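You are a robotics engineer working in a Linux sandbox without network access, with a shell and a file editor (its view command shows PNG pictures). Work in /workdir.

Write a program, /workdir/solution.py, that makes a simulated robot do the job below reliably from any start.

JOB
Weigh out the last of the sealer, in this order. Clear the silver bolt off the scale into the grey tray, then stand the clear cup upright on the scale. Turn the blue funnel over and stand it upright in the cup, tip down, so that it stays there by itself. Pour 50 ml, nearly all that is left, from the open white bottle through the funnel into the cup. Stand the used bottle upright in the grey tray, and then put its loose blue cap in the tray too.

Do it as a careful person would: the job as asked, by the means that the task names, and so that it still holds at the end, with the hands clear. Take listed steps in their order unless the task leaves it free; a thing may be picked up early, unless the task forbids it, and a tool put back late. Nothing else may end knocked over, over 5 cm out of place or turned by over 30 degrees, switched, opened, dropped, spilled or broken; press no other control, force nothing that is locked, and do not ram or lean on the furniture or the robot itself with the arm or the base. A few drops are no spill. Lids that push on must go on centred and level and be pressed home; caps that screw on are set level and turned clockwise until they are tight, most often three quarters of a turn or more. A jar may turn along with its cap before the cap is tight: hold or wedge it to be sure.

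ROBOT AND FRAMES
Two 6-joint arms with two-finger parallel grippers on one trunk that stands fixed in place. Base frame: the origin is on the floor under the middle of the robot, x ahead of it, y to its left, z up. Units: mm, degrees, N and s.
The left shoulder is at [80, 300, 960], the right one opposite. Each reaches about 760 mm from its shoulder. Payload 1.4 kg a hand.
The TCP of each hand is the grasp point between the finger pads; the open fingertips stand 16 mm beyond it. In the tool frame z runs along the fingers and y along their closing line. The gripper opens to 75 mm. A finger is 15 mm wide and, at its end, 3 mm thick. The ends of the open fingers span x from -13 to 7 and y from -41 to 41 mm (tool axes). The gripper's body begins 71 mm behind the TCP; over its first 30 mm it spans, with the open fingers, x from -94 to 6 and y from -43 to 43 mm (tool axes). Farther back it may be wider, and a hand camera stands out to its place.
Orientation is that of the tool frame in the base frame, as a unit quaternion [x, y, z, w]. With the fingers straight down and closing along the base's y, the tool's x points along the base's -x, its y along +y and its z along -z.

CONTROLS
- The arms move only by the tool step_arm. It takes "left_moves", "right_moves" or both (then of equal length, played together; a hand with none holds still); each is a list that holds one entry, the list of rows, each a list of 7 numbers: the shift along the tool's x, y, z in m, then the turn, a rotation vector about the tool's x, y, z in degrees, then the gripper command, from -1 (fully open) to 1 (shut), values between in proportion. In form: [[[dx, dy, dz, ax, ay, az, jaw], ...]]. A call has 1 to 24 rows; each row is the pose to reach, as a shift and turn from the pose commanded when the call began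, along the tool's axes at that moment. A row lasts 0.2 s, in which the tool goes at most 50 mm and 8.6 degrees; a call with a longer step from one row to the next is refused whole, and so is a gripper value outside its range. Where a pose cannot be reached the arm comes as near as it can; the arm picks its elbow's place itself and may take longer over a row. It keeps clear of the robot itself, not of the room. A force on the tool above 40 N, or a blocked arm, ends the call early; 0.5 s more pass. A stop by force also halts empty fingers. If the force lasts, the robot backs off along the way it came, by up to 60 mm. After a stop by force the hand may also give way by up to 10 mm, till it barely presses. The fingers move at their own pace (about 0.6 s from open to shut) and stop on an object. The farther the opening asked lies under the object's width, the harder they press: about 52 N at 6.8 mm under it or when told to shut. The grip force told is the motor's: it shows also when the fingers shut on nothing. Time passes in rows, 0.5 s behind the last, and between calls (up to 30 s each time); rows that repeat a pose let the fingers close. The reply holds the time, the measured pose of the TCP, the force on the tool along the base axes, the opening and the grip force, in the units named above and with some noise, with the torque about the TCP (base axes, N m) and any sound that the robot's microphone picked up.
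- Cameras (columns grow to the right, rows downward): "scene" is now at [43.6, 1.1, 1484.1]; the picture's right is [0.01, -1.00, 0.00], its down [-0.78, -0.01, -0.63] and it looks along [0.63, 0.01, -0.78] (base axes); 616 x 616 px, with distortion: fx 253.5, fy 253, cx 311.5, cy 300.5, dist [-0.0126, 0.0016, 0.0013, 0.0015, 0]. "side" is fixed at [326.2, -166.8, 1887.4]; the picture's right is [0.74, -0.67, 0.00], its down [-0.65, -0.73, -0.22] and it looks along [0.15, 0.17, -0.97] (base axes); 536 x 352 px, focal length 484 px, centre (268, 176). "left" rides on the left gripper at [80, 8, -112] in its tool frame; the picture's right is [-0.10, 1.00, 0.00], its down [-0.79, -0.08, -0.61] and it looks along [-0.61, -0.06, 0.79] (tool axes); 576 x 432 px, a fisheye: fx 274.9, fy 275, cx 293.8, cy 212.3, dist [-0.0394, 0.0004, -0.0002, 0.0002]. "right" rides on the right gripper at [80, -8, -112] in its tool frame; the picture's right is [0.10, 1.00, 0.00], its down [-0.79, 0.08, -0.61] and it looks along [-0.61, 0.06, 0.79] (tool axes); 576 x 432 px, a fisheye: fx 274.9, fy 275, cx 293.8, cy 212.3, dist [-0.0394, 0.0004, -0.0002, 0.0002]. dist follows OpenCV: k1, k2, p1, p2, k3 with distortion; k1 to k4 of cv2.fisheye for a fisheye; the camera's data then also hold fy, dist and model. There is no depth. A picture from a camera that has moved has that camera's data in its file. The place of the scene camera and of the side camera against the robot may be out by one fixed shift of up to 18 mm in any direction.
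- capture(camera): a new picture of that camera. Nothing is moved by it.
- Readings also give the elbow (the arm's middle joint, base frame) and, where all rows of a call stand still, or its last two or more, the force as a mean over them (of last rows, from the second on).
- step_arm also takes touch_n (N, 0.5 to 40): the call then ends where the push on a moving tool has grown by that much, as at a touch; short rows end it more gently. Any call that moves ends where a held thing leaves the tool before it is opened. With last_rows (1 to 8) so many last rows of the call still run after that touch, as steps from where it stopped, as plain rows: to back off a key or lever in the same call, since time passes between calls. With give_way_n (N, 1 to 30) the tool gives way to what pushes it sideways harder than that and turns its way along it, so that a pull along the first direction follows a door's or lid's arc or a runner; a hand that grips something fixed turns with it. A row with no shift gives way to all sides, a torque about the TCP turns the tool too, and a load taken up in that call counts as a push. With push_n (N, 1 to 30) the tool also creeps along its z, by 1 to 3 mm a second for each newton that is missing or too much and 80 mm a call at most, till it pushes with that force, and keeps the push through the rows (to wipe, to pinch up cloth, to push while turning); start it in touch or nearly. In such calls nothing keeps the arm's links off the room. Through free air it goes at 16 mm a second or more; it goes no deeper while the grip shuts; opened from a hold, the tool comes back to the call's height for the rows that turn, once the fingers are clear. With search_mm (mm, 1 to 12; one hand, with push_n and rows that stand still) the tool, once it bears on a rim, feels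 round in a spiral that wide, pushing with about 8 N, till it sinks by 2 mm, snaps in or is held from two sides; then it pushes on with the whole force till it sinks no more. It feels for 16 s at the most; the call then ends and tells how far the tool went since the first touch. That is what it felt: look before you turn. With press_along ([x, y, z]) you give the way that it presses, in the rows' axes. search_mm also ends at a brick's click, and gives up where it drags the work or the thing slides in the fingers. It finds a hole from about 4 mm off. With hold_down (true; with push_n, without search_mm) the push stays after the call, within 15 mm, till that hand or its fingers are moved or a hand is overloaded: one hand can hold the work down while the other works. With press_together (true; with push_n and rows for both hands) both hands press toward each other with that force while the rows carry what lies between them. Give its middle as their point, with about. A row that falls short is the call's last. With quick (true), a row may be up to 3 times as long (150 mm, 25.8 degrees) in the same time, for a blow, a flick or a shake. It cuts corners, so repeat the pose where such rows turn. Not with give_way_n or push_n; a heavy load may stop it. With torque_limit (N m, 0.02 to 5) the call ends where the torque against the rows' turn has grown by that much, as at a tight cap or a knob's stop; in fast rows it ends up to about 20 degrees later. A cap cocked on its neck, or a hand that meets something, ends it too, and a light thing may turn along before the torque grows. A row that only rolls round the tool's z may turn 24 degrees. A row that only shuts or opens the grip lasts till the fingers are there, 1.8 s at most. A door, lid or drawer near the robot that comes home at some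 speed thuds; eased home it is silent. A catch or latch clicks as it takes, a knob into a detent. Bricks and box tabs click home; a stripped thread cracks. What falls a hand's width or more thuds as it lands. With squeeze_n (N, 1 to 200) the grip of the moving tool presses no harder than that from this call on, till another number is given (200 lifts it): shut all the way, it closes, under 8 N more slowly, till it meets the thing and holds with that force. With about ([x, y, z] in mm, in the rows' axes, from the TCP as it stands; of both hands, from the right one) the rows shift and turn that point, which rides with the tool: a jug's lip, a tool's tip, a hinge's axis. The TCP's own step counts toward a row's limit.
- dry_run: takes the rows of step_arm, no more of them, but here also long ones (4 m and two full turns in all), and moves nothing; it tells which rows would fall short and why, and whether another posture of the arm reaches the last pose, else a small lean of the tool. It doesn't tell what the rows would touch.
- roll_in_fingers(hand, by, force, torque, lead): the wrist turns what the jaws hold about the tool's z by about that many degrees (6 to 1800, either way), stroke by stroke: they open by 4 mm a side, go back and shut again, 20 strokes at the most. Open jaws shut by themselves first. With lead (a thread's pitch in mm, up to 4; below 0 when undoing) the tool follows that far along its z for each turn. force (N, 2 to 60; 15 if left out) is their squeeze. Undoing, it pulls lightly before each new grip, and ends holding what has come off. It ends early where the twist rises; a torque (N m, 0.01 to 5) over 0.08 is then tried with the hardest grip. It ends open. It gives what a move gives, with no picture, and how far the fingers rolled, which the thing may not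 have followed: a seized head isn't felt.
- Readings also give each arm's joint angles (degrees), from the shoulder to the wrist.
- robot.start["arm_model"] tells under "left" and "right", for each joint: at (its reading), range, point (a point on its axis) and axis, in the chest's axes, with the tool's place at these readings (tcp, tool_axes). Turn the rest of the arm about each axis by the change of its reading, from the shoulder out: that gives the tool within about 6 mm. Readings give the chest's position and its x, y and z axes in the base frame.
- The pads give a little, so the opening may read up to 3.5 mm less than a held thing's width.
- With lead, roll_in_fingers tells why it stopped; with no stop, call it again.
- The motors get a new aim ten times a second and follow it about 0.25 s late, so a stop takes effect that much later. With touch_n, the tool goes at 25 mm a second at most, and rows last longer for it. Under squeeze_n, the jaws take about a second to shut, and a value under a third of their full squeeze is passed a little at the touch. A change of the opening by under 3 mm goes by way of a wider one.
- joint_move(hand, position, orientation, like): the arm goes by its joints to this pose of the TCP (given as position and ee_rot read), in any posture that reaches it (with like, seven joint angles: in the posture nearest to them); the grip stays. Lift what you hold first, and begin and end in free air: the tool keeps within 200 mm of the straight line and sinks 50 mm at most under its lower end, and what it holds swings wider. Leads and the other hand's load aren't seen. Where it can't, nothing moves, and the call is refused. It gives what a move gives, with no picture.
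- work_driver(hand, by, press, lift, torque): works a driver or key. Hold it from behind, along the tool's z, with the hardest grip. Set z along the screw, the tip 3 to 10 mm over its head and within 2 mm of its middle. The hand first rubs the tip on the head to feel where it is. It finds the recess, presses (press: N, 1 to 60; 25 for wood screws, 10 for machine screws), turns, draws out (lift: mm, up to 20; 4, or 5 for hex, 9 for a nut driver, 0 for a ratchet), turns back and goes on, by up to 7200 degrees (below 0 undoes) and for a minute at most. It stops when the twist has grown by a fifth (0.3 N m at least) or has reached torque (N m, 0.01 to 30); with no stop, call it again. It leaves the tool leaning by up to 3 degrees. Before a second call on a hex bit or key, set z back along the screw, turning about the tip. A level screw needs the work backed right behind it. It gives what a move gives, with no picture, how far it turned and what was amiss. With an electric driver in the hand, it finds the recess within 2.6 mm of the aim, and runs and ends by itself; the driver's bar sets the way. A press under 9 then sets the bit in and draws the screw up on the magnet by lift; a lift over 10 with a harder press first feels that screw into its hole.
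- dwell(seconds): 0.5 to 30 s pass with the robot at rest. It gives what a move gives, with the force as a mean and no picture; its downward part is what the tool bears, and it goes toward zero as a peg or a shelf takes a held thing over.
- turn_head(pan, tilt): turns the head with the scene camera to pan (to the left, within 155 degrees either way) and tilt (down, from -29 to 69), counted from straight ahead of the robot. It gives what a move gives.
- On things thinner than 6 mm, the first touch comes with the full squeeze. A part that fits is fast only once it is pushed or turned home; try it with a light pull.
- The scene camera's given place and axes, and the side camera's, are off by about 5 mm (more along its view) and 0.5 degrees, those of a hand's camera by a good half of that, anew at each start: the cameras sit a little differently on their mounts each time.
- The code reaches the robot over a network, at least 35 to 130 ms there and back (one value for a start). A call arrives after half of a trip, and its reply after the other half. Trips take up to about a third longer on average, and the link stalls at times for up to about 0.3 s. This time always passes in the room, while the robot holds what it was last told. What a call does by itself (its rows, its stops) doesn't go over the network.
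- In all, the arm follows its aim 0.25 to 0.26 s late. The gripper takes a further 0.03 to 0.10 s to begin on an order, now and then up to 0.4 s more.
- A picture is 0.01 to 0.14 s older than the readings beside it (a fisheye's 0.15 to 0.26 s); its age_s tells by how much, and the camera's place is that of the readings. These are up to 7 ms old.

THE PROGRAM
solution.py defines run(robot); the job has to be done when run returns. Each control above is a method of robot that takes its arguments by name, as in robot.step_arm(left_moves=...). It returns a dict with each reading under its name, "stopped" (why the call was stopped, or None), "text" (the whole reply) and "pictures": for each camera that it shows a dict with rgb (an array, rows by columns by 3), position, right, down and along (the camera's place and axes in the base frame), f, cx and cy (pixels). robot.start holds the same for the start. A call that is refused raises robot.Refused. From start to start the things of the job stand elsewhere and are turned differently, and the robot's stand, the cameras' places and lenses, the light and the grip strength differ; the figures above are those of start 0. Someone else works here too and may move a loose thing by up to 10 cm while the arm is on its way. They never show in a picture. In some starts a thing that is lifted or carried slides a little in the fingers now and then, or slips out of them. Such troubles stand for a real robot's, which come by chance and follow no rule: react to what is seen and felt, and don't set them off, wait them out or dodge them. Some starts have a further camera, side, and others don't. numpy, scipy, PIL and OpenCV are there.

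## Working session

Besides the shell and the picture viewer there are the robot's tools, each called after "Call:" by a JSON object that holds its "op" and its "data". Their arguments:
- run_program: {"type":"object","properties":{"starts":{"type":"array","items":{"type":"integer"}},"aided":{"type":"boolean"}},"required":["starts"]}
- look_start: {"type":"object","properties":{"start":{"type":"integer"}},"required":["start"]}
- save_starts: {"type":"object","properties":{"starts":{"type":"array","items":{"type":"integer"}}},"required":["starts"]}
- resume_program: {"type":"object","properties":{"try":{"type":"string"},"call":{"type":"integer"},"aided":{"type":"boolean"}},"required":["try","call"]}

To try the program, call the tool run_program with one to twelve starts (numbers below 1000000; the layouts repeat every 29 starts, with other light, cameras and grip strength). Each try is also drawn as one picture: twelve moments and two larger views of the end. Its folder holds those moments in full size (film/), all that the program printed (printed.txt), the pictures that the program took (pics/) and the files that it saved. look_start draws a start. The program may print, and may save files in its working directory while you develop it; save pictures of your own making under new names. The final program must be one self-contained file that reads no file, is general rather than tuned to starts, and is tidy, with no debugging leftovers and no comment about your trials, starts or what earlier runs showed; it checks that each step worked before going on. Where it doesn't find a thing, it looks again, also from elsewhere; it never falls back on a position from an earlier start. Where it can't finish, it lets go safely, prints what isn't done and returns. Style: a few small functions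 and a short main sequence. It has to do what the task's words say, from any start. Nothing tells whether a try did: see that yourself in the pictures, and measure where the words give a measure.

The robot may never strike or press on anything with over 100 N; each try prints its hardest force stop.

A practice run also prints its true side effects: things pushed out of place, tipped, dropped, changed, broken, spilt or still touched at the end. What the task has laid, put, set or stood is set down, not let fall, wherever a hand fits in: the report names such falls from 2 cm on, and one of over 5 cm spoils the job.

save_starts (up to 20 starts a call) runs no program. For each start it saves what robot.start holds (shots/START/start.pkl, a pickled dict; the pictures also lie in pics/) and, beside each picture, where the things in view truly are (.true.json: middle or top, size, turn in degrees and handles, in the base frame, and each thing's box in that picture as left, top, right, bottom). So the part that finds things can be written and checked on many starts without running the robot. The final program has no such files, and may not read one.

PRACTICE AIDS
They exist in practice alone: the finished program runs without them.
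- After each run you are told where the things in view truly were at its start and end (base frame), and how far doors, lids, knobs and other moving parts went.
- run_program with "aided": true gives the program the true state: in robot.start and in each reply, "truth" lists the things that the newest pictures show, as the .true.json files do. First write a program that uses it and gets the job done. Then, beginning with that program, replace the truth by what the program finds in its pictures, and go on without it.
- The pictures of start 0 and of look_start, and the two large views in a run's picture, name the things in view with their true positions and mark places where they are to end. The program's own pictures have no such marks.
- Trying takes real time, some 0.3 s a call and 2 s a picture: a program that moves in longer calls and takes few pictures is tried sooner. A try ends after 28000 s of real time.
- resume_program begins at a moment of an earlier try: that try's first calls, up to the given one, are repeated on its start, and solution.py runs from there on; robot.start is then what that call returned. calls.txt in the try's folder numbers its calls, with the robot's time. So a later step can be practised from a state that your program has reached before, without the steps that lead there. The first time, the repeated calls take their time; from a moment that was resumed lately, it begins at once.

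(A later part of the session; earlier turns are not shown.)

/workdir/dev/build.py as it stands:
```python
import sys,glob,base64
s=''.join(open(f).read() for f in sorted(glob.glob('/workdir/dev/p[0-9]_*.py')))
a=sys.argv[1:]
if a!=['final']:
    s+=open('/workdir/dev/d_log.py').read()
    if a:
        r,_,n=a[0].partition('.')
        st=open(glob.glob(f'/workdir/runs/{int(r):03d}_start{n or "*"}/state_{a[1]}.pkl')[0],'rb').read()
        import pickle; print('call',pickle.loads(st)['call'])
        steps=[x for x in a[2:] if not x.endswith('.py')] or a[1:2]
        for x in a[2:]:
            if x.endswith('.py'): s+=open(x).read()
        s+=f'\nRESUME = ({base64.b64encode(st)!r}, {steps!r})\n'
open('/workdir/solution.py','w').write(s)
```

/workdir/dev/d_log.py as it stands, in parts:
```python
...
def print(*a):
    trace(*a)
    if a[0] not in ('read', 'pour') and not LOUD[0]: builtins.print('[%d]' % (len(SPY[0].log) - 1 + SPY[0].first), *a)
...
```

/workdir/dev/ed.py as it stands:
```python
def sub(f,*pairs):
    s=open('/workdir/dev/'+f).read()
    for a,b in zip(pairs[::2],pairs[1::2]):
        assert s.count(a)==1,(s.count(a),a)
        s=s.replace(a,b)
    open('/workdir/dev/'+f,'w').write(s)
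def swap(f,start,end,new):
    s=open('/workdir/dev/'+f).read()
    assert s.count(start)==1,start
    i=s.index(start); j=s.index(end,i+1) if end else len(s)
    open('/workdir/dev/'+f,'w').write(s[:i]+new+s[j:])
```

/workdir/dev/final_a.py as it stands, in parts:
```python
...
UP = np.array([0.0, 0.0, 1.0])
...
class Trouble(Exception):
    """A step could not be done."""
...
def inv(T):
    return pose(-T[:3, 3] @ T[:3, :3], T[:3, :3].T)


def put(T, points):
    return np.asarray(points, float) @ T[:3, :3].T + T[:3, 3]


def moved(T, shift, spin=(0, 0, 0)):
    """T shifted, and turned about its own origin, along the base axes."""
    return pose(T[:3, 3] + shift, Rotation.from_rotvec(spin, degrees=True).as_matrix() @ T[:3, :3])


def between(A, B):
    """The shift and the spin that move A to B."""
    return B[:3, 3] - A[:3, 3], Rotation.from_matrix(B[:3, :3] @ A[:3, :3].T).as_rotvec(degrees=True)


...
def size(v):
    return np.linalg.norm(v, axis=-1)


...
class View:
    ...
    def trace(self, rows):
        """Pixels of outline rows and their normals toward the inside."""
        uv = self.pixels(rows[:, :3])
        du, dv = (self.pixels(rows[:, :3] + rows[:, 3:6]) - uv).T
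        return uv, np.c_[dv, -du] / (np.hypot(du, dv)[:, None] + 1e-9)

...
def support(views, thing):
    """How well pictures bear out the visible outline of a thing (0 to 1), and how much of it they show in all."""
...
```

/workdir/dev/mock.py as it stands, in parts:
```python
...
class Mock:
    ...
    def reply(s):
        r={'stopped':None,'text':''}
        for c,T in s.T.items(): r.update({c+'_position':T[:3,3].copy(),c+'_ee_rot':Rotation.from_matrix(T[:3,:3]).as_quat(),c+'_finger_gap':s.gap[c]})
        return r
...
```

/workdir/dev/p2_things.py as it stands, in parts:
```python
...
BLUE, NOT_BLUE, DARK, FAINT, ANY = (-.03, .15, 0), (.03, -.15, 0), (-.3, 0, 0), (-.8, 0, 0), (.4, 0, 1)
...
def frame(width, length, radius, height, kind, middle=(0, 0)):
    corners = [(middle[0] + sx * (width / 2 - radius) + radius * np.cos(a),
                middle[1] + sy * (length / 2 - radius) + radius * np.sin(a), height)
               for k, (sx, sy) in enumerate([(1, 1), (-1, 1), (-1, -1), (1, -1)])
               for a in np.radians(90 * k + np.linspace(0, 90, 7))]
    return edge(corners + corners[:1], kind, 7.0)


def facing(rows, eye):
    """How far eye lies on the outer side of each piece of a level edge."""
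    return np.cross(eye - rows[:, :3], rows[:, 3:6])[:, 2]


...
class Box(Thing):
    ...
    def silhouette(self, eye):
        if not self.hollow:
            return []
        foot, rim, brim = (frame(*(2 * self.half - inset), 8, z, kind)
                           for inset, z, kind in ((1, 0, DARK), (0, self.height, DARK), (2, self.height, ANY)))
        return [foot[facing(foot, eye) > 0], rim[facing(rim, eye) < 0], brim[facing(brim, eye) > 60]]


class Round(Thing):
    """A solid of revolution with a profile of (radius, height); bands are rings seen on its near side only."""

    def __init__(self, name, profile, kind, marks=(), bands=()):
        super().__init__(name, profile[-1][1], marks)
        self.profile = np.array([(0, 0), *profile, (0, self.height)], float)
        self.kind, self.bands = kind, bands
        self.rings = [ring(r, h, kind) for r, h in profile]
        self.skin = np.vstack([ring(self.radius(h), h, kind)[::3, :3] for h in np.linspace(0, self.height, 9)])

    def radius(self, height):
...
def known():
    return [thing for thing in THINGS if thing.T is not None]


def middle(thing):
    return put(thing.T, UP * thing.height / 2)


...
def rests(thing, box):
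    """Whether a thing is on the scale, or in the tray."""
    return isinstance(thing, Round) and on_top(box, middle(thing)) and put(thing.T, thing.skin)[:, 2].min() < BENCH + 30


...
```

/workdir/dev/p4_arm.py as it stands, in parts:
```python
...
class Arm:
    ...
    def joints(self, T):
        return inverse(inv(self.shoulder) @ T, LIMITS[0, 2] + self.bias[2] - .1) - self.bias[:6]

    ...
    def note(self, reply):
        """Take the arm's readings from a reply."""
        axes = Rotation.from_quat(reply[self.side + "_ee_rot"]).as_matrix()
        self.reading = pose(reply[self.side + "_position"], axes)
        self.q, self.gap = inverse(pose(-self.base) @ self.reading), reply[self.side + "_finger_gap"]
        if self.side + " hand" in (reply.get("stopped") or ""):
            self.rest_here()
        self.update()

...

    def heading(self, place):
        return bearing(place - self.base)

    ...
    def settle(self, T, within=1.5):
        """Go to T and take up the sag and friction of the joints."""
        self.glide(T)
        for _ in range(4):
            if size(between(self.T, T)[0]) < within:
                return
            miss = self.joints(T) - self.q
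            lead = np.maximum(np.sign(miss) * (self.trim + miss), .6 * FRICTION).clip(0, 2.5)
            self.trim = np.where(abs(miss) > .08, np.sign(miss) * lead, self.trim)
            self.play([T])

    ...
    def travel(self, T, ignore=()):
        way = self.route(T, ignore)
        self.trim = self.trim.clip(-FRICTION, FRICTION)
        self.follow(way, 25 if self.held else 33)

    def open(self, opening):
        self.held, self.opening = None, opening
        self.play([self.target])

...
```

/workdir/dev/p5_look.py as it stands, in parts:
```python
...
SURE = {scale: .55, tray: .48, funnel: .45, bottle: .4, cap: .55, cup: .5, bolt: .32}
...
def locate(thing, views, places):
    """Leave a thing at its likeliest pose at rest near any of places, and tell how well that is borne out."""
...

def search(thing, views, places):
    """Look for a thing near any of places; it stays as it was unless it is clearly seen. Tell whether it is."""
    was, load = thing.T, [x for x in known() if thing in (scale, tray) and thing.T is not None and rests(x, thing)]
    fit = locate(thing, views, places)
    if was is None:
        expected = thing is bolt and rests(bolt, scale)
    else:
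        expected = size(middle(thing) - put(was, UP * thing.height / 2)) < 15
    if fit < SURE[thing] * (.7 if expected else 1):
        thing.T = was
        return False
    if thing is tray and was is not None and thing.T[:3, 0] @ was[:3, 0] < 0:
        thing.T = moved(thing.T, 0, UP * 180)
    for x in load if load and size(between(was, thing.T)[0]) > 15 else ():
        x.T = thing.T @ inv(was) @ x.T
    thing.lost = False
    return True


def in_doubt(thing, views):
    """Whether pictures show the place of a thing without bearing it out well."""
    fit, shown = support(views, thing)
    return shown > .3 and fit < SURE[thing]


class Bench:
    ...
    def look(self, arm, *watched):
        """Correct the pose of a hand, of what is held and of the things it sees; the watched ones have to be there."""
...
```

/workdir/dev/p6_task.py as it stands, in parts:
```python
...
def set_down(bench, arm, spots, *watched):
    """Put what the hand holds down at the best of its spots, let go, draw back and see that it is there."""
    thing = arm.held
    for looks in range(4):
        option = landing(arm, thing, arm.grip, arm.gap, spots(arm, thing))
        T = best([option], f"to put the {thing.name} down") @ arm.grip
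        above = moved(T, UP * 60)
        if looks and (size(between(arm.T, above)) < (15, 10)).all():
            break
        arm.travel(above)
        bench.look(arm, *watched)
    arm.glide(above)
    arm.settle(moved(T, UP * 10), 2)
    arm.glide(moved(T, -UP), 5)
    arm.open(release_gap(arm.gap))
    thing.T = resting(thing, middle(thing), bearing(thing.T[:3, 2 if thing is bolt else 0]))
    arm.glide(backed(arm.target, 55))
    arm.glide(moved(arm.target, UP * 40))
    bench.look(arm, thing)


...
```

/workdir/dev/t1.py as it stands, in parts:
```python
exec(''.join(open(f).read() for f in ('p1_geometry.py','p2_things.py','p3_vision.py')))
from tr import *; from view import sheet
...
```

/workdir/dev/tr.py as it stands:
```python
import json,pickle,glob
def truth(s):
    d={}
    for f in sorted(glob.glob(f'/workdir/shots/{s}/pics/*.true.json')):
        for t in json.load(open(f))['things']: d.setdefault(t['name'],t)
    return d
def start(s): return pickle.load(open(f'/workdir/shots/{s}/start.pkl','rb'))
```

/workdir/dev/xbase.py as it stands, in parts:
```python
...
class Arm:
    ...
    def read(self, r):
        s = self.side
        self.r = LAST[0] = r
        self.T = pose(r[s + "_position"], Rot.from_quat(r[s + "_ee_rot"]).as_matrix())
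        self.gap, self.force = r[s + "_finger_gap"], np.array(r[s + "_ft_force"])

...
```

```bash
cd /workdir/dev && export OMP_NUM_THREADS=1 && python3 - <<'E'
from ed import *
swap('p2_things.py','        foot, rim, brim = ','\n\nclass Round','''        foot, rim, brim = (frame(*2 * (self.half - inset), 6, z, kind)
                           for inset, z, kind in ((1.2, 1.7, DARK), (2.7, self.height, DARK), (1, self.height, ANY)))
        steep = (eye[2] - self.height) / 2
        return [foot[facing(foot, eye) > 120], rim[facing(rim, eye) < steep], brim[facing(brim, eye) > steep]]
''')
swap('p5_look.py','def search(','def in_doubt','''def search(thing, views, places):
    """Look for a thing near any of places and tell whether it is seen. It stays as it was unless it clearly is."""
    was, load = thing.T, [x for x in known() if thing in (scale, tray) and thing.T is not None and rests(x, thing)]
    rival = 0 if thing.lost or thing is bolt else support(views, thing)[0]
    fit = locate(thing, views, places)
    if was is None:
        expected = thing is bolt and rests(bolt, scale)
    else:
        expected = size(middle(thing) - put(was, UP * thing.height / 2)) < 15
    if fit < (.7 * SURE[thing] if expected else max(SURE[thing], rival + .2)):
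        thing.T = was
        return False
    if thing is tray and was is not None and thing.T[:3, 0] @ was[:3, 0] < 0:
        thing.T = moved(thing.T, 0, UP * 180)
    for x in () if expected else load:
        x.T = thing.T @ inv(was) @ x.T
    thing.lost = False
    return True


''')
sub('p4_arm.py','''        if self.side + " hand" in''','''        self.borne = reply[self.side + "_ft_force"][2] > 6
        if self.side + " hand" in''',
'''        """Go to T and take up the sag and friction of the joints."""''','''        """Go to T and take up the sag and friction of the joints, unless something bears the hand up."""''',
'''            if size(between(self.T, T)[0]) < within:''','''            if size(between(self.T, T)[0]) < within or self.borne:''',
'''    def heading(self, place):''','''    def is_near(self, T):
        return (size(between(self.T, T)) < (15, 10)).all()

    def heading(self, place):''')
sub('p6_task.py','''    for looks in range(4):
''','''    for looks in range(5):
''','''        if looks and (size(between(arm.T, above)) < (15, 10)).all():
            break
        arm.travel(above)
        bench.look(arm, *watched)
''','''        if looks and arm.is_near(above):
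            break
        arm.travel(above)
        bench.look(arm, *watched)
    else:
        raise Trouble(f"the place for the {thing.name} keeps changing")
''')
sub('mock.py',"c+'_finger_gap':s.gap[c]}","c+'_finger_gap':s.gap[c],c+'_ft_force':[0,0,0]}")
E
python3 - <<'E'
import glob,re
from collections import Counter
C=Counter()
for d in sorted(glob.glob('../runs/01[4568]_*')+glob.glob('../runs/020*')):
    T=open(d+'/trace.txt').read().splitlines(); st=None; n=0
    for l in T:
        m=re.search(r'== (\w+)',l)
        if m: st=m[1]; n=0
        if 'settle ()' in l: n=0
        if ' look ' in l: n+=1
        if 'settle (2,)' in l and 'funnel' not in st: C[st,n]+=1; n=0
print(sorted(C.items()))
E
(timeout 560 python3 g5.py 0 '../runs/01[68]_*' > o1 & timeout 560 python3 g5.py 1 '../runs/01[68]_*' >o2; wait); cat o1 o2; cat g4.py
```

```text
[(('clear_bolt', 1), 63), (('clear_bolt', 2), 3), (('clear_bolt', 3), 2), (('stand_cup', 1), 50), (('stand_cup', 2), 1), (('stow_bottle', 1), 49), (('stow_bottle', 2), 2), (('stow_cap', 1), 41), (('stow_cap', 2), 8), (('stow_cap', 3), 3), (('stow_cap', 4), 1)]
016_start125 bot 0.00/0.00 e3 tra 0.00/0.00 e3 cap 0.00/0.00 e1 cup 0.00/0.00 e1 bol 0.00/0.00 e9 30s
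016_start138 bot 0.00/0.00 e4 tra 0.00/0.00 e3 cap 0.00/0.00 e2 cup 0.00/0.00 e2 bol 0.00/0.00 e5 33s
016_start141 bot 0.00/0.00 e0 tra 0.00/0.00 e1 cap 0.00/0.00 e0 cup 0.00/0.00 e1 bol 0.00/0.00 e1 33s
016_start144 bot 0.00/0.00 e3 tra 0.00/0.00 e2 cap 0.00/0.00 e1 cup 0.00/0.00 e1 bol 0.00/0.00 e10 35s
016_start147 bot 0.00/0.00 e1 tra 0.00/0.00 e1 cap 0.00/0.00 e0 cup 0.00/0.00 e1 bol 0.00/0.00 e3 31s
016_start158 bot 0.00/0.00 e1 tra 0.00/0.00 e1 cap 0.00/0.00 e0 cup 0.00/0.00 e1 bol 0.00/0.00 e4 33s
018_start11 bot 0.00/0.00 e2 tra 0.00/0.00 e2 cap 0.00/0.00 e1 cup 0.00/0.00 e1 bol 0.00/0.00 e4 27s
018_start144 bot 0.00/0.00 e2 tra 0.00/0.00 e2 cap 0.00/0.00 e1 cup 0.00/0.00 e1 bol 0.00/0.00 e10 29s
018_start191 bot 0.00/0.00 e2 tra 0.00/0.00 e2 cap 0.00/0.00 e2 cup 0.00/0.00 e1 bol 0.00/0.00 e1 34s
018_start210 bot 0.00/0.00 e1 tra 0.00/0.00 e2 cap 0.00/0.00 e2 cup 0.00/0.00 e2 bol 0.00/0.00 e4 36s
018_start214 bot 0.00/0.00 e1 tra 0.00/0.00 e1 cap 0.00/0.00 e1 cup 0.00/0.00 e1 bol 0.00/0.00 e4 31s
018_start218 bot 0.00/0.00 e1 tra 0.00/0.00 e2 cap 0.00/0.00 e0 cup 0.00/0.00 e1 bol 0.00/0.00 e3 29s
016_start137 bot 0.00/0.00 e2 tra 0.00/0.00 e2 cap 0.00/0.00 e1 cup 0.00/0.00 e1 bol 0.00/0.00 e17 28s
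016_start139 bot 0.00/0.00 e1 tra 0.00/0.00 e1 cap 0.00/0.00 e2 cup 0.00/0.00 e1 bol 0.00/0.00 e10 32s
016_start143 bot 0.00/0.00 e0 tra 0.00/0.00 e1 cap 0.00/0.00 e1 cup 0.00/0.00 e1 bol 0.00/0.00 e7 34s
016_start146 bot 0.00/0.00 e1 tra 0.00/0.00 e1 cap 0.00/0.00 e1 cup 0.00/0.00 e1 bol 0.00/0.00 e2 35s
016_start154 bot 0.00/0.00 e1 tra 0.00/0.00 e2 cap 0.00/0.00 e0 cup 0.00/0.00 e1 bol 0.00/0.00 e7 33s
016_start163 bot 0.00/0.00 e1 tra 0.00/0.00 e1 cap 0.00/0.00 e1 cup 0.00/0.00 e1 bol 0.00/0.00 e3 33s
018_start137 bot 0.00/0.00 e2 tra 0.00/0.00 e2 cap 0.00/0.00 e1 cup 0.00/0.00 e1 bol 0.00/0.00 e19 32s
018_start171 bot 0.00/0.00 e2 tra 0.00/0.00 e2 cap 0.00/0.00 e1 cup 0.00/0.00 e1 bol 0.00/0.00 e6 33s
018_start200 bot 0.00/0.00 e1 tra 0.00/0.00 e1 cap 0.00/0.00 e1 cup 0.00/0.00 e1 bol 0.00/0.00 e4 34s
018_start212 bot 0.00/0.00 e0 tra 0.00/0.00 e1 cap 0.00/0.00 e0 cup 0.00/0.00 e1 bol 0.00/0.00 e5 34s
018_start217 bot 0.00/0.00 e1 tra 0.00/0.00 e1 cap 0.00/0.00 e0 cup 0.00/0.00 e2 bol 0.00/0.00 e2 30s
018_start29 bot 0.00/0.00 e3 tra 0.00/0.00 e3 cap 0.00/0.00 e1 cup 0.00/0.00 e2 bol 0.00/0.00 e2 27s
from g1 import *
from tr import *
class R: pass
for n in (list(range(200,220))+list(range(0,40)))[int(sys.argv[1])::2]:
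    r=R(); r.start=start(n); tt=truth(n)
    for t in THINGS: t.T,t.lost=None,True
    b=Bench(r); v=View(r.start['pictures']['scene'])
    for arm in b.arms:
        for part in arm.parts(arm.T,arm.gap): v.cover(v.open,part)
    o=[]; off=0
    for t in (scale,funnel,bottle,tray,cap,cup):
        if NAMES[t] not in tt: continue
        f=locate(t,[v],WHOLE_BENCH); T0=tpose(tt[NAMES[t]]); e=(t.T-T0)[:3,3]-off
        if t is scale: off=e; e=0*e
        if size(e)>35: t.T=moved(T0,off)
        sh=in_sight(v,t)[1]
        if size(e)>35 or f<SURE[t]+.03: o.append(f'{t.name} {f:.2f} e{size(e):.0f} vis{sh:.1f}')
    if o: print(n,*o,flush=True)
```

```bash
cd /workdir/dev && OMP_NUM_THREADS=1 timeout 200 python3 mock.py "[20]" | cut -c1-400 && python3 build.py
```

```text
20 r:bolt p54 w13 r17 s46 -> r12 s63[ -2. -14.]; l:cup p55 w61 r51 s39 -> r42 s34; l:funnel p40 w12 r60 s53 r:funnel p12 w7 r24 s48 -> r24 s47; -> r26 s67; r:bottle p17 w64 r27 s18 L1.0/396/38 The scale has gained 50 g of sealer. -> r15 s40[-53. -26.]11 tray-load,15 tray-cam; r:cap p66 w32 r21 s54 -> r11 s46[36. 14.]11 bolt-f2,12 tray-f1; 147 678 32s
```

Call:
{"op": "run_program", "data": {"starts": [310,312,313,314,315,316,317,318,319,320,321,322], "aided": true}}

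```text
start 310: the program ran to its end; ended at 492 s after 353 calls; force stops 0; side effects: none; picture: runs/021_start310/film.png
truly, at the start (base frame, mm): bolt middle [471.0, 66.0, 827.0], turned -147.0 degrees; scrap tray middle [555.0, -275.0, 822.0], turned 63.0 degrees; mixing cup middle [360.0, 130.0, 835.0], turned -90.0 degrees; kitchen scale pan top [538.0, 0.0, 818.0], turned -90.0 degrees; funnel middle [500.0, 190.0, 862.0], turned -90.0 degrees; laminate sealer bottle middle [329.0, -190.0, 884.0], turned 3.0 degrees; lid middle [360.0, -80.0, 808.0], turned -90.0 degrees; thick router burr middle [600.0, 415.0, 833.0], turned -90.0 degrees; burr stand middle [600.0, 430.0, 815.0], turned -90.0 degrees; slim router burr middle [600.0, 445.0, 833.0], turned -90.0 degrees; kitchen scale tare button middle [434.0, -55.0, 819.0], slid to -0.0 (shut 0.0, open 2.0); toggle clamp lever middle [679.0, -347.0, 917.0], turned to -0.0 degrees (shut 0.0, open 62.0); kitchen scale middle [520.0, 0.0, 809.0], turned -90.0 degrees; spindle tool middle [740.0, 91.0, 867.0], turned 0.0 degrees; black router burr middle [740.0, -69.0, 850.0], turned 0.0 degrees; toggle clamp arm middle [818.0, -347.0, 916.0], turned to 0.0 degrees (shut -1.0, open 100.0)
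truly, at the end (base frame, mm): bolt middle [520.0, -289.0, 813.0], turned -149.0 degrees; scrap tray middle [555.0, -276.0, 822.0], turned 62.0 degrees; mixing cup middle [540.0, -2.0, 853.0], turned -93.0 degrees; kitchen scale pan top [538.0, 0.0, 818.0], turned -90.0 degrees; funnel middle [540.0, 15.0, 884.0], turned 108.0 degrees; laminate sealer bottle middle [554.0, -334.0, 888.0], turned -69.0 degrees; lid middle [557.0, -237.0, 812.0], turned -119.0 degrees; thick router burr middle [600.0, 415.0, 833.0], turned -90.0 degrees; toggle clamp lever middle [679.0, -347.0, 917.0], turned to -0.0 degrees (shut 0.0, open 62.0); slim router burr middle [600.0, 445.0, 833.0], turned -90.0 degrees; burr stand middle [600.0, 430.0, 815.0], turned -90.0 degrees; medium router burr middle [600.0, 475.0, 833.0], turned -90.0 degrees; kitchen scale tare button middle [434.0, -55.0, 819.0], slid to -0.0 (shut 0.0, open 2.0)
truly, parts that move: kitchen scale tare button slides from 0 (shut) to 2 (open) mm: -0 at the start, -0 to -0 on the way, -0 at the end; toggle clamp lever turns from 0 (shut) to 62 (open) degrees: -0 at the start, -0 to -0 on the way, -0 at the end; toggle clamp arm turns from -1 (shut) to 100 (open) degrees: 0 at the start, 0 to 0 on the way, 0 at the end
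[301] The scale has gained 50 g of sealer.
[353] end cpu 134

start 312: the program ran to its end; ended at 486 s after 348 calls; force stops 0; side effects: none; picture: runs/021_start312/film.png
truly, at the start (base frame, mm): bolt middle [601.0, 85.0, 827.0], turned -151.0 degrees; scrap tray middle [619.0, -204.0, 822.0], turned 97.0 degrees; mixing cup middle [410.0, 180.0, 835.0], turned -90.0 degrees; kitchen scale pan top [588.0, 50.0, 818.0], turned -90.0 degrees; funnel middle [550.0, 240.0, 862.0], turned -90.0 degrees; laminate sealer bottle middle [469.0, -223.0, 884.0], turned -117.0 degrees; lid middle [410.0, -30.0, 808.0], turned -90.0 degrees; thick router burr middle [650.0, 465.0, 833.0], turned -90.0 degrees; kitchen scale middle [570.0, 50.0, 809.0], turned -90.0 degrees; burr stand middle [650.0, 480.0, 815.0], turned -90.0 degrees; slim router burr middle [650.0, 495.0, 833.0], turned -90.0 degrees; kitchen scale tare button middle [484.0, -5.0, 819.0], slid to -0.0 (shut 0.0, open 2.0); medium router burr middle [650.0, 525.0, 833.0], turned -90.0 degrees; spindle tool middle [790.0, 141.0, 867.0], turned 0.0 degrees; toggle clamp lever middle [729.0, -297.0, 917.0], turned to -0.0 degrees (shut 0.0, open 62.0)
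truly, at the end (base frame, mm): bolt middle [632.0, -202.0, 813.0], turned 161.0 degrees; scrap tray middle [619.0, -204.0, 822.0], turned 97.0 degrees; mixing cup middle [578.0, 39.0, 853.0], turned -102.0 degrees; kitchen scale pan top [588.0, 50.0, 818.0], turned -90.0 degrees; funnel middle [575.0, 51.0, 884.0], turned 120.0 degrees; laminate sealer bottle middle [636.0, -142.0, 888.0], turned -127.0 degrees; lid middle [599.0, -248.0, 812.0], turned -138.0 degrees; thick router burr middle [650.0, 465.0, 833.0], turned -90.0 degrees; toggle clamp lever middle [729.0, -297.0, 917.0], turned to -0.0 degrees (shut 0.0, open 62.0); slim router burr middle [650.0, 495.0, 833.0], turned -90.0 degrees; burr stand middle [650.0, 480.0, 815.0], turned -90.0 degrees; medium router burr middle [650.0, 525.0, 833.0], turned -90.0 degrees; kitchen scale tare button middle [484.0, -5.0, 819.0], slid to -0.0 (shut 0.0, open 2.0)
truly, parts that move: kitchen scale tare button slides from 0 (shut) to 2 (open) mm: -0 at the start, -0 to -0 on the way, -0 at the end; toggle clamp lever turns from 0 (shut) to 62 (open) degrees: -0 at the start, -0 to -0 on the way, -0 at the end; toggle clamp arm turns from -1 (shut) to 100 (open) degrees: 0 at the start, 0 to 0 on the way, 0 at the end
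[295] The scale has gained 50 g of sealer.
[348] end cpu 126

start 313: the program ran to its end; ended at 608 s after 400 calls; force stops 0; side effects: none; picture: runs/021_start313/film.png
truly, at the start (base frame, mm): bolt middle [583.0, 21.0, 827.0], turned -64.0 degrees; scrap tray middle [564.0, -273.0, 822.0], turned -126.0 degrees; mixing cup middle [360.0, 130.0, 835.0], turned -90.0 degrees; kitchen scale pan top [538.0, 0.0, 818.0], turned -90.0 degrees; funnel middle [500.0, 190.0, 862.0], turned -90.0 degrees; laminate sealer bottle middle [371.0, -164.0, 884.0], turned 122.0 degrees; lid middle [360.0, -80.0, 808.0], turned -90.0 degrees; burr stand middle [600.0, 430.0, 815.0], turned -90.0 degrees; kitchen scale tare button middle [434.0, -55.0, 819.0], slid to -0.0 (shut 0.0, open 2.0); toggle clamp lever middle [679.0, -347.0, 917.0], turned to -0.0 degrees (shut 0.0, open 62.0); kitchen scale middle [520.0, 0.0, 809.0], turned -90.0 degrees; spindle tool middle [740.0, 91.0, 867.0], turned 0.0 degrees; black router burr middle [740.0, -69.0, 850.0], turned 0.0 degrees; toggle clamp arm middle [818.0, -347.0, 916.0], turned to 0.0 degrees (shut -1.0, open 100.0); collet nut middle [740.0, -42.0, 850.0], turned 0.0 degrees; carbon offcut middle [765.0, -529.0, 911.0], turned -90.0 degrees
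truly, at the end (base frame, mm): bolt middle [525.0, -281.0, 813.0], turned -163.0 degrees; scrap tray middle [564.0, -273.0, 822.0], turned -126.0 degrees; mixing cup middle [540.0, -1.0, 853.0], turned -93.0 degrees; kitchen scale pan top [538.0, 0.0, 818.0], turned -90.0 degrees; funnel middle [537.0, 13.0, 884.0], turned 115.0 degrees; laminate sealer bottle middle [558.0, -332.0, 888.0], turned 63.0 degrees; lid middle [575.0, -237.0, 812.0], turned -135.0 degrees; thick router burr middle [600.0, 415.0, 833.0], turned -90.0 degrees; toggle clamp lever middle [679.0, -347.0, 917.0], turned to -0.0 degrees (shut 0.0, open 62.0); slim router burr middle [600.0, 445.0, 833.0], turned -90.0 degrees; burr stand middle [600.0, 430.0, 815.0], turned -90.0 degrees; medium router burr middle [600.0, 475.0, 833.0], turned -90.0 degrees; kitchen scale tare button middle [434.0, -55.0, 819.0], slid to -0.0 (shut 0.0, open 2.0)
truly, parts that move: kitchen scale tare button slides from 0 (shut) to 2 (open) mm: -0 at the start, -0 to -0 on the way, -0 at the end; toggle clamp lever turns from 0 (shut) to 62 (open) degrees: -0 at the start, -0 to -0 on the way, -0 at the end; toggle clamp arm turns from -1 (shut) to 100 (open) degrees: 0 at the start, 0 to 0 on the way, 0 at the end
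[25] Trouble: the right hand missed the bolt
[346] The scale has gained 51 g of sealer.
[400] end cpu 186

start 314: the program ran to its end; ended at 505 s after 351 calls; force stops 0; side effects: none; picture: runs/021_start314/film.png
truly, at the start (base frame, mm): bolt middle [531.0, 24.0, 827.0], turned 166.0 degrees; scrap tray middle [571.0, -242.0, 822.0], turned 7.0 degrees; mixing cup middle [360.0, 180.0, 835.0], turned -90.0 degrees; kitchen scale pan top [538.0, 50.0, 818.0], turned -90.0 degrees; funnel middle [500.0, 240.0, 862.0], turned -90.0 degrees; laminate sealer bottle middle [333.0, -159.0, 884.0], turned -93.0 degrees; lid middle [360.0, -30.0, 808.0], turned -90.0 degrees; thick router burr middle [600.0, 465.0, 833.0], turned -90.0 degrees; burr stand middle [600.0, 480.0, 815.0], turned -90.0 degrees; toggle clamp lever middle [679.0, -297.0, 917.0], turned to -0.0 degrees (shut 0.0, open 62.0); kitchen scale middle [520.0, 50.0, 809.0], turned -90.0 degrees; slim router burr middle [600.0, 495.0, 833.0], turned -90.0 degrees; kitchen scale tare button middle [434.0, -5.0, 819.0], slid to -0.0 (shut 0.0, open 2.0); medium router burr middle [600.0, 525.0, 833.0], turned -90.0 degrees; spindle tool middle [740.0, 141.0, 867.0], turned 0.0 degrees; toggle clamp arm middle [818.0, -297.0, 916.0], turned to 0.0 degrees (shut -1.0, open 100.0)
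truly, at the end (base frame, mm): bolt middle [571.0, -258.0, 813.0], turned 110.0 degrees; scrap tray middle [569.0, -243.0, 822.0], turned 7.0 degrees; mixing cup middle [541.0, 46.0, 853.0], turned -88.0 degrees; kitchen scale pan top [538.0, 50.0, 818.0], turned -90.0 degrees; funnel middle [535.0, 58.0, 884.0], turned 130.0 degrees; laminate sealer bottle middle [619.0, -209.0, 888.0], turned 158.0 degrees; lid middle [515.0, -241.0, 812.0], turned -123.0 degrees; toggle clamp lever middle [679.0, -297.0, 917.0], turned to -0.0 degrees (shut 0.0, open 62.0); thick router burr middle [600.0, 465.0, 833.0], turned -90.0 degrees; slim router burr middle [600.0, 495.0, 833.0], turned -90.0 degrees; burr stand middle [600.0, 480.0, 815.0], turned -90.0 degrees; medium router burr middle [600.0, 525.0, 833.0], turned -90.0 degrees; kitchen scale middle [520.0, 50.0, 809.0], turned -90.0 degrees; kitchen scale tare button middle [434.0, -5.0, 819.0], slid to -0.0 (shut 0.0, open 2.0)
truly, parts that move: toggle clamp lever turns from 0 (shut) to 62 (open) degrees: -0 at the start, -0 to -0 on the way, -0 at the end; kitchen scale tare button slides from 0 (shut) to 2 (open) mm: -0 at the start, -0 to -0 on the way, -0 at the end; toggle clamp arm turns from -1 (shut) to 100 (open) degrees: 0 at the start, 0 to 0 on the way, 0 at the end
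[301] The scale has gained 50 g of sealer.
[351] end cpu 142

start 315: the program ran to its end; ended at 439 s after 284 calls; force stops 0; side effects: resin tipped; picture: runs/021_start315/film.png
truly, at the start (base frame, mm): bolt middle [545.0, 32.0, 827.0], turned -89.0 degrees; scrap tray middle [566.0, -387.0, 822.0], turned 133.0 degrees; mixing cup middle [410.0, 130.0, 835.0], turned -90.0 degrees; kitchen scale pan top [588.0, 0.0, 818.0], turned -90.0 degrees; funnel middle [550.0, 190.0, 862.0], turned -90.0 degrees; laminate sealer bottle middle [383.0, -174.0, 884.0], turned -49.0 degrees; lid middle [410.0, -80.0, 808.0], turned -90.0 degrees; kitchen scale tare button middle [484.0, -55.0, 819.0], slid to -0.0 (shut 0.0, open 2.0); burr stand middle [650.0, 430.0, 815.0], turned -90.0 degrees; medium router burr middle [650.0, 475.0, 833.0], turned -90.0 degrees; toggle clamp lever middle [729.0, -347.0, 917.0], turned to -0.0 degrees (shut 0.0, open 62.0); kitchen scale middle [570.0, 0.0, 809.0], turned -90.0 degrees; spindle tool middle [790.0, 91.0, 867.0], turned 0.0 degrees
truly, at the end (base frame, mm): bolt middle [574.0, -383.0, 813.0], turned -135.0 degrees; scrap tray middle [565.0, -389.0, 822.0], turned 133.0 degrees; mixing cup middle [585.0, -5.0, 853.0], turned -93.0 degrees; kitchen scale pan top [588.0, 0.0, 818.0], turned -90.0 degrees; funnel middle [585.0, 9.0, 884.0], turned 106.0 degrees; laminate sealer bottle middle [703.0, -262.0, 833.0], turned -162.0 degrees; lid middle [410.0, -80.0, 808.0], turned -90.0 degrees; thick router burr middle [650.0, 415.0, 833.0], turned -90.0 degrees; slim router burr middle [650.0, 445.0, 833.0], turned -90.0 degrees; burr stand middle [650.0, 430.0, 815.0], turned -90.0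 degrees; medium router burr middle [650.0, 475.0, 833.0], turned -90.0 degrees; kitchen scale tare button middle [484.0, -55.0, 819.0], slid to -0.0 (shut 0.0, open 2.0); toggle clamp lever middle [729.0, -347.0, 917.0], turned to -0.0 degrees (shut 0.0, open 62.0)
truly, parts that move: kitchen scale tare button slides from 0 (shut) to 2 (open) mm: -0 at the start, -0 to -0 on the way, -0 at the end; toggle clamp lever turns from 0 (shut) to 62 (open) degrees: -0 at the start, -0 to -0 on the way, -0 at the end; toggle clamp arm turns from -1 (shut) to 100 (open) degrees: 0 at the start, 0 to 0 on the way, 0 at the end
[145] STOP stopped in row 10 (right hand): the held thing left the tool; the commanded pose is now the measured one
[145] Trouble: the right arm stopped: stopped in row 10 (right hand): the held thing left the tool; the commanded pose is now the measured one
[176] Trouble: the bottle slipped out of the right hand
[182] SOUND ['heard: thud']
[208] Trouble: not found: bottle
[241] Trouble: not found: bottle
[274] Trouble: not found: bottle
[284] Not done: pour 50 ml
[284] Not done: stand the bottle in the tray
[284] Not done: put the cap in the tray
[284] end cpu 136

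start 316: the program ran to its end; ended at 552 s after 378 calls; force stops 0; side effects: none; picture: runs/021_start316/film.png
truly, at the start (base frame, mm): bolt middle [632.0, 49.0, 827.0], turned -172.0 degrees; scrap tray middle [616.0, -326.0, 822.0], turned -174.0 degrees; mixing cup middle [410.0, 180.0, 835.0], turned -90.0 degrees; kitchen scale pan top [588.0, 50.0, 818.0], turned -90.0 degrees; funnel middle [550.0, 240.0, 862.0], turned -90.0 degrees; laminate sealer bottle middle [439.0, -201.0, 884.0], turned 124.0 degrees; lid middle [410.0, -30.0, 808.0], turned -90.0 degrees; thick router burr middle [650.0, 465.0, 833.0], turned -90.0 degrees; kitchen scale middle [570.0, 50.0, 809.0], turned -90.0 degrees; kitchen scale tare button middle [484.0, -5.0, 819.0], slid to -0.0 (shut 0.0, open 2.0); burr stand middle [650.0, 480.0, 815.0], turned -90.0 degrees; toggle clamp lever middle [729.0, -297.0, 917.0], turned to -0.0 degrees (shut 0.0, open 62.0); spindle tool middle [790.0, 141.0, 867.0], turned 0.0 degrees
truly, at the end (base frame, mm): bolt middle [564.0, -370.0, 813.0], turned 152.0 degrees; scrap tray middle [616.0, -326.0, 822.0], turned -174.0 degrees; mixing cup middle [584.0, 42.0, 853.0], turned -97.0 degrees; kitchen scale pan top [588.0, 50.0, 818.0], turned -90.0 degrees; funnel middle [579.0, 56.0, 884.0], turned 122.0 degrees; laminate sealer bottle middle [631.0, -350.0, 888.0], turned 119.0 degrees; lid middle [572.0, -317.0, 812.0], turned -145.0 degrees; thick router burr middle [650.0, 465.0, 833.0], turned -90.0 degrees; toggle clamp lever middle [729.0, -297.0, 917.0], turned to -0.0 degrees (shut 0.0, open 62.0); slim router burr middle [650.0, 495.0, 833.0], turned -90.0 degrees; burr stand middle [650.0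, 480.0, 815.0], turned -90.0 degrees; medium router burr middle [650.0, 525.0, 833.0], turned -90.0 degrees; kitchen scale tare button middle [484.0, -5.0, 819.0], slid to -0.0 (shut 0.0, open 2.0)
truly, parts that move: kitchen scale tare button slides from 0 (shut) to 2 (open) mm: -0 at the start, -0 to -0 on the way, -0 at the end; toggle clamp lever turns from 0 (shut) to 62 (open) degrees: -0 at the start, -0 to -0 on the way, -0 at the end; toggle clamp arm turns from -1 (shut) to 100 (open) degrees: 0 at the start, 0 to 0 on the way, 0 at the end
[329] The scale has gained 50 g of sealer.
[378] end cpu 160

start 317: the program ran to its end; ended at 521 s after 354 calls; force stops 0; side effects: none; picture: runs/021_start317/film.png
truly, at the start (base frame, mm): bolt middle [527.0, -21.0, 827.0], turned 12.0 degrees; scrap tray middle [541.0, -357.0, 822.0], turned -157.0 degrees; mixing cup middle [360.0, 130.0, 835.0], turned -90.0 degrees; kitchen scale pan top [538.0, 0.0, 818.0], turned -90.0 degrees; funnel middle [500.0, 190.0, 862.0], turned -90.0 degrees; laminate sealer bottle middle [426.0, -165.0, 884.0], turned 115.0 degrees; lid middle [360.0, -80.0, 808.0], turned -90.0 degrees; thick router burr middle [600.0, 415.0, 833.0], turned -90.0 degrees; burr stand middle [600.0, 430.0, 815.0], turned -90.0 degrees; kitchen scale tare button middle [434.0, -55.0, 819.0], slid to -0.0 (shut 0.0, open 2.0); toggle clamp lever middle [679.0, -347.0, 917.0], turned to -0.0 degrees (shut 0.0, open 62.0); kitchen scale middle [520.0, 0.0, 809.0], turned -90.0 degrees; spindle tool middle [740.0, 91.0, 867.0], turned 0.0 degrees; black router burr middle [740.0, -69.0, 850.0], turned 0.0 degrees; toggle clamp arm middle [818.0, -347.0, 916.0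], turned to 0.0 degrees (shut -1.0, open 100.0); collet nut middle [740.0, -42.0, 850.0], turned 0.0 degrees
truly, at the end (base frame, mm): bolt middle [569.0, -389.0, 813.0], turned 4.0 degrees; scrap tray middle [541.0, -357.0, 822.0], turned -157.0 degrees; mixing cup middle [540.0, 1.0, 853.0], turned -91.0 degrees; kitchen scale pan top [538.0, 0.0, 818.0], turned -90.0 degrees; funnel middle [541.0, 11.0, 884.0], turned 106.0 degrees; laminate sealer bottle middle [570.0, -315.0, 888.0], turned 51.0 degrees; lid middle [503.0, -375.0, 812.0], turned -91.0 degrees; thick router burr middle [600.0, 415.0, 833.0], turned -90.0 degrees; toggle clamp lever middle [679.0, -347.0, 917.0], turned to -0.0 degrees (shut 0.0, open 62.0); burr stand middle [600.0, 430.0, 815.0], turned -90.0 degrees; medium router burr middle [600.0, 475.0, 833.0], turned -90.0 degrees; kitchen scale tare button middle [434.0, -55.0, 819.0], slid to -0.0 (shut 0.0, open 2.0)
truly, parts that move: kitchen scale tare button slides from 0 (shut) to 2 (open) mm: -0 at the start, -0 to -0 on the way, -0 at the end; toggle clamp lever turns from 0 (shut) to 62 (open) degrees: -0 at the start, -0 to -0 on the way, -0 at the end; toggle clamp arm turns from -1 (shut) to 100 (open) degrees: 0 at the start, 0 to 0 on the way, 0 at the end
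[302] The scale has gained 50 g of sealer.
[354] end cpu 153

start 318: the program ran to its end; ended at 514 s after 359 calls; force stops 0; side effects: none; picture: runs/021_start318/film.png
truly, at the start (base frame, mm): bolt middle [633.0, 60.0, 827.0], turned -57.0 degrees; scrap tray middle [596.0, -323.0, 822.0], turned 63.0 degrees; mixing cup middle [410.0, 180.0, 835.0], turned -90.0 degrees; kitchen scale pan top [588.0, 50.0, 818.0], turned -90.0 degrees; funnel middle [550.0, 240.0, 862.0], turned -90.0 degrees; laminate sealer bottle middle [413.0, -258.0, 884.0], turned -166.0 degrees; lid middle [410.0, -30.0, 808.0], turned -90.0 degrees; toggle clamp lever middle [729.0, -297.0, 917.0], turned to -0.0 degrees (shut 0.0, open 62.0); kitchen scale tare button middle [484.0, -5.0, 819.0], slid to -0.0 (shut 0.0, open 2.0); thick router burr middle [650.0, 465.0, 833.0], turned -90.0 degrees; kitchen scale middle [570.0, 50.0, 809.0], turned -90.0 degrees; burr stand middle [650.0, 480.0, 815.0], turned -90.0 degrees; medium router burr middle [650.0, 525.0, 833.0], turned -90.0 degrees; toggle clamp arm middle [868.0, -297.0, 916.0], turned to 0.0 degrees (shut -1.0, open 100.0); carbon offcut middle [815.0, -479.0, 911.0], turned -90.0 degrees; black router burr middle [790.0, -19.0, 850.0], turned 0.0 degrees
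truly, at the end (base frame, mm): bolt middle [560.0, -335.0, 813.0], turned -140.0 degrees; scrap tray middle [596.0, -323.0, 822.0], turned 63.0 degrees; mixing cup middle [579.0, 40.0, 853.0], turned -99.0 degrees; kitchen scale pan top [588.0, 50.0, 818.0], turned -90.0 degrees; funnel middle [578.0, 55.0, 884.0], turned 108.0 degrees; laminate sealer bottle middle [596.0, -380.0, 888.0], turned 149.0 degrees; lid middle [609.0, -271.0, 812.0], turned -139.0 degrees; thick router burr middle [650.0, 465.0, 833.0], turned -90.0 degrees; toggle clamp lever middle [729.0, -297.0, 917.0], turned to -0.0 degrees (shut 0.0, open 62.0); slim router burr middle [650.0, 495.0, 833.0], turned -90.0 degrees; burr stand middle [650.0, 480.0, 815.0], turned -90.0 degrees; medium router burr middle [650.0, 525.0, 833.0], turned -90.0 degrees
truly, parts that move: toggle clamp lever turns from 0 (shut) to 62 (open) degrees: -0 at the start, -0 to -0 on the way, -0 at the end; kitchen scale tare button slides from 0 (shut) to 2 (open) mm: -0 at the start, -0 to -0 on the way, -0 at the end; toggle clamp arm turns from -1 (shut) to 100 (open) degrees: 0 at the start, 0 to 0 on the way, 0 at the end
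[25] Trouble: the left hand missed the bolt
[309] The scale has gained 51 g of sealer.
[359] end cpu 143

start 319: the program ran to its end; ended at 484 s after 342 calls; force stops 0; side effects: none; picture: runs/021_start319/film.png
truly, at the start (base frame, mm): bolt middle [585.0, 22.0, 827.0], turned -134.0 degrees; scrap tray middle [646.0, -270.0, 822.0], turned -101.0 degrees; mixing cup middle [460.0, 180.0, 835.0], turned -90.0 degrees; kitchen scale pan top [638.0, 50.0, 818.0], turned -90.0 degrees; funnel middle [600.0, 240.0, 862.0], turned -90.0 degrees; laminate sealer bottle middle [459.0, -245.0, 884.0], turned -52.0 degrees; lid middle [460.0, -30.0, 808.0], turned -90.0 degrees; kitchen scale tare button middle [534.0, -5.0, 819.0], slid to -0.0 (shut 0.0, open 2.0); kitchen scale middle [620.0, 50.0, 809.0], turned -90.0 degrees; thick router burr middle [700.0, 465.0, 833.0], turned -90.0 degrees; burr stand middle [700.0, 480.0, 815.0], turned -90.0 degrees; slim router burr middle [700.0, 495.0, 833.0], turned -90.0 degrees; medium router burr middle [700.0, 525.0, 833.0], turned -90.0 degrees
truly, at the end (base frame, mm): bolt middle [656.0, -271.0, 813.0], turned -162.0 degrees; scrap tray middle [645.0, -270.0, 822.0], turned -101.0 degrees; mixing cup middle [614.0, 31.0, 853.0], turned -100.0 degrees; kitchen scale pan top [638.0, 50.0, 818.0], turned -90.0 degrees; funnel middle [609.0, 45.0, 884.0], turned 129.0 degrees; laminate sealer bottle middle [665.0, -323.0, 888.0], turned -78.0 degrees; lid middle [639.0, -229.0, 812.0], turned -117.0 degrees
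truly, parts that move: kitchen scale tare button slides from 0 (shut) to 2 (open) mm: -0 at the start, -0 to -0 on the way, -0 at the end; toggle clamp lever turns from 0 (shut) to 62 (open) degrees: -0 at the start, -0 to -0 on the way, -0 at the end; toggle clamp arm turns from -1 (shut) to 100 (open) degrees: 0 at the start, 0 to 0 on the way, 0 at the end
[290] The scale has gained 52 g of sealer.
[342] end cpu 131

start 320: the program ran to its end; ended at 484 s after 324 calls; force stops 0; side effects: none; picture: runs/021_start320/film.png
truly, at the start (base frame, mm): bolt middle [523.0, 47.0, 827.0], turned -81.0 degrees; scrap tray middle [589.0, -175.0, 822.0], turned -94.0 degrees; mixing cup middle [410.0, 180.0, 835.0], turned -90.0 degrees; kitchen scale pan top [588.0, 50.0, 818.0], turned -90.0 degrees; funnel middle [550.0, 240.0, 862.0], turned -90.0 degrees; laminate sealer bottle middle [367.0, -230.0, 884.0], turned -23.0 degrees; lid middle [410.0, -30.0, 808.0], turned -90.0 degrees; toggle clamp lever middle [729.0, -297.0, 917.0], turned to -0.0 degrees (shut 0.0, open 62.0); kitchen scale tare button middle [484.0, -5.0, 819.0], slid to -0.0 (shut 0.0, open 2.0); kitchen scale middle [570.0, 50.0, 809.0], turned -90.0 degrees; burr stand middle [650.0, 480.0, 815.0], turned -90.0 degrees; medium router burr middle [650.0, 525.0, 833.0], turned -90.0 degrees; toggle clamp arm middle [868.0, -297.0, 916.0], turned to 0.0 degrees (shut -1.0, open 100.0); carbon offcut middle [815.0, -479.0, 911.0], turned -90.0 degrees; black router burr middle [790.0, -19.0, 850.0], turned 0.0 degrees; spindle tool middle [790.0, 141.0, 867.0], turned 0.0 degrees
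truly, at the end (base frame, mm): bolt middle [546.0, -185.0, 813.0], turned -84.0 degrees; scrap tray middle [589.0, -175.0, 822.0], turned -94.0 degrees; mixing cup middle [581.0, 43.0, 853.0], turned -98.0 degrees; kitchen scale pan top [588.0, 50.0, 818.0], turned -90.0 degrees; funnel middle [577.0, 54.0, 884.0], turned 119.0 degrees; laminate sealer bottle middle [613.0, -231.0, 888.0], turned -73.0 degrees; lid middle [576.0, -137.0, 812.0], turned -95.0 degrees; thick router burr middle [650.0, 465.0, 833.0], turned -90.0 degrees; toggle clamp lever middle [729.0, -297.0, 917.0], turned to -0.0 degrees (shut 0.0, open 62.0); burr stand middle [650.0, 480.0, 815.0], turned -90.0 degrees; kitchen scale tare button middle [484.0, -5.0, 819.0], slid to -0.0 (shut 0.0, open 2.0)
truly, parts that move: toggle clamp lever turns from 0 (shut) to 62 (open) degrees: -0 at the start, -0 to -0 on the way, -0 at the end; kitchen scale tare button slides from 0 (shut) to 2 (open) mm: -0 at the start, -0 to -0 on the way, -0 at the end; toggle clamp arm turns from -1 (shut) to 100 (open) degrees: 0 at the start, 0 to 0 on the way, 0 at the end
[278] The scale has gained 50 g of sealer.
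[324] end cpu 127

start 321: the program ran to its end; ended at 474 s after 347 calls; force stops 0; side effects: none; picture: runs/021_start321/film.png
truly, at the start (base frame, mm): bolt middle [606.0, 85.0, 827.0], turned 62.0 degrees; scrap tray middle [662.0, -266.0, 822.0], turned -71.0 degrees; mixing cup middle [460.0, 180.0, 835.0], turned -90.0 degrees; kitchen scale pan top [638.0, 50.0, 818.0], turned -90.0 degrees; funnel middle [600.0, 240.0, 862.0], turned -90.0 degrees; laminate sealer bottle middle [418.0, -211.0, 884.0], turned -84.0 degrees; lid middle [460.0, -30.0, 808.0], turned -90.0 degrees; kitchen scale tare button middle [534.0, -5.0, 819.0], slid to -0.0 (shut 0.0, open 2.0); kitchen scale middle [620.0, 50.0, 809.0], turned -90.0 degrees; thick router burr middle [700.0, 465.0, 833.0], turned -90.0 degrees; burr stand middle [700.0, 480.0, 815.0], turned -90.0 degrees; slim router burr middle [700.0, 495.0, 833.0], turned -90.0 degrees; toggle clamp lever middle [779.0, -297.0, 917.0], turned to -0.0 degrees (shut 0.0, open 62.0); medium router burr middle [700.0, 525.0, 833.0], turned -90.0 degrees
truly, at the end (base frame, mm): bolt middle [634.0, -270.0, 812.0], turned 12.0 degrees; scrap tray middle [662.0, -264.0, 822.0], turned -70.0 degrees; mixing cup middle [621.0, 34.0, 853.0], turned -99.0 degrees; kitchen scale pan top [638.0, 50.0, 818.0], turned -90.0 degrees; funnel middle [619.0, 47.0, 884.0], turned 108.0 degrees; laminate sealer bottle middle [663.0, -207.0, 888.0], turned -123.0 degrees; lid middle [663.0, -316.0, 812.0], turned -130.0 degrees
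truly, parts that move: kitchen scale tare button slides from 0 (shut) to 2 (open) mm: -0 at the start, -0 to -0 on the way, -0 at the end; toggle clamp lever turns from 0 (shut) to 62 (open) degrees: -0 at the start, -0 to -0 on the way, -0 at the end; toggle clamp arm turns from -1 (shut) to 100 (open) degrees: 0 at the start, 0 to 0 on the way, 0 at the end
[291] The scale has gained 51 g of sealer.
[347] end cpu 125

start 322: the program ran to its end; ended at 610 s after 398 calls; force stops 0; side effects: none; picture: runs/021_start322/film.png
truly, at the start (base frame, mm): bolt middle [544.0, -66.0, 827.0], turned -9.0 degrees; scrap tray middle [562.0, -365.0, 822.0], turned 72.0 degrees; mixing cup middle [360.0, 130.0, 835.0], turned -90.0 degrees; kitchen scale pan top [538.0, 0.0, 818.0], turned -90.0 degrees; funnel middle [500.0, 190.0, 862.0], turned -90.0 degrees; laminate sealer bottle middle [309.0, -224.0, 884.0], turned -108.0 degrees; lid middle [360.0, -80.0, 808.0], turned -90.0 degrees; thick router burr middle [600.0, 415.0, 833.0], turned -90.0 degrees; burr stand middle [600.0, 430.0, 815.0], turned -90.0 degrees; slim router burr middle [600.0, 445.0, 833.0], turned -90.0 degrees; kitchen scale tare button middle [434.0, -55.0, 819.0], slid to -0.0 (shut 0.0, open 2.0); medium router burr middle [600.0, 475.0, 833.0], turned -90.0 degrees; toggle clamp lever middle [679.0, -347.0, 917.0], turned to -0.0 degrees (shut 0.0, open 62.0); kitchen scale middle [520.0, 0.0, 809.0], turned -90.0 degrees; spindle tool middle [740.0, 91.0, 867.0], turned 0.0 degrees; black router burr middle [740.0, -69.0, 850.0], turned 0.0 degrees
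truly, at the end (base frame, mm): bolt middle [556.0, -363.0, 813.0], turned 2.0 degrees; scrap tray middle [562.0, -368.0, 822.0], turned 72.0 degrees; mixing cup middle [542.0, -2.0, 853.0], turned -92.0 degrees; kitchen scale pan top [538.0, 0.0, 818.0], turned -90.0 degrees; funnel middle [541.0, 13.0, 884.0], turned 103.0 degrees; laminate sealer bottle middle [552.0, -311.0, 888.0], turned -170.0 degrees; lid middle [547.0, -419.0, 812.0], turned -155.0 degrees; thick router burr middle [600.0, 415.0, 833.0], turned -90.0 degrees; toggle clamp lever middle [679.0, -347.0, 917.0], turned to -0.0 degrees (shut 0.0, open 62.0); slim router burr middle [600.0, 445.0, 833.0], turned -90.0 degrees; burr stand middle [600.0, 430.0, 815.0], turned -90.0 degrees; medium router burr middle [600.0, 475.0, 833.0], turned -90.0 degrees; kitchen scale tare button middle [434.0, -55.0, 819.0], slid to -0.0 (shut 0.0, open 2.0)
truly, parts that move: kitchen scale tare button slides from 0 (shut) to 2 (open) mm: -0 at the start, -0 to -0 on the way, -0 at the end; toggle clamp lever turns from 0 (shut) to 62 (open) degrees: -0 at the start, -0 to -0 on the way, -0 at the end; toggle clamp arm turns from -1 (shut) to 100 (open) degrees: 0 at the start, 0 to 0 on the way, 0 at the end
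[338] The scale has gained 51 g of sealer.
[398] end cpu 191
```

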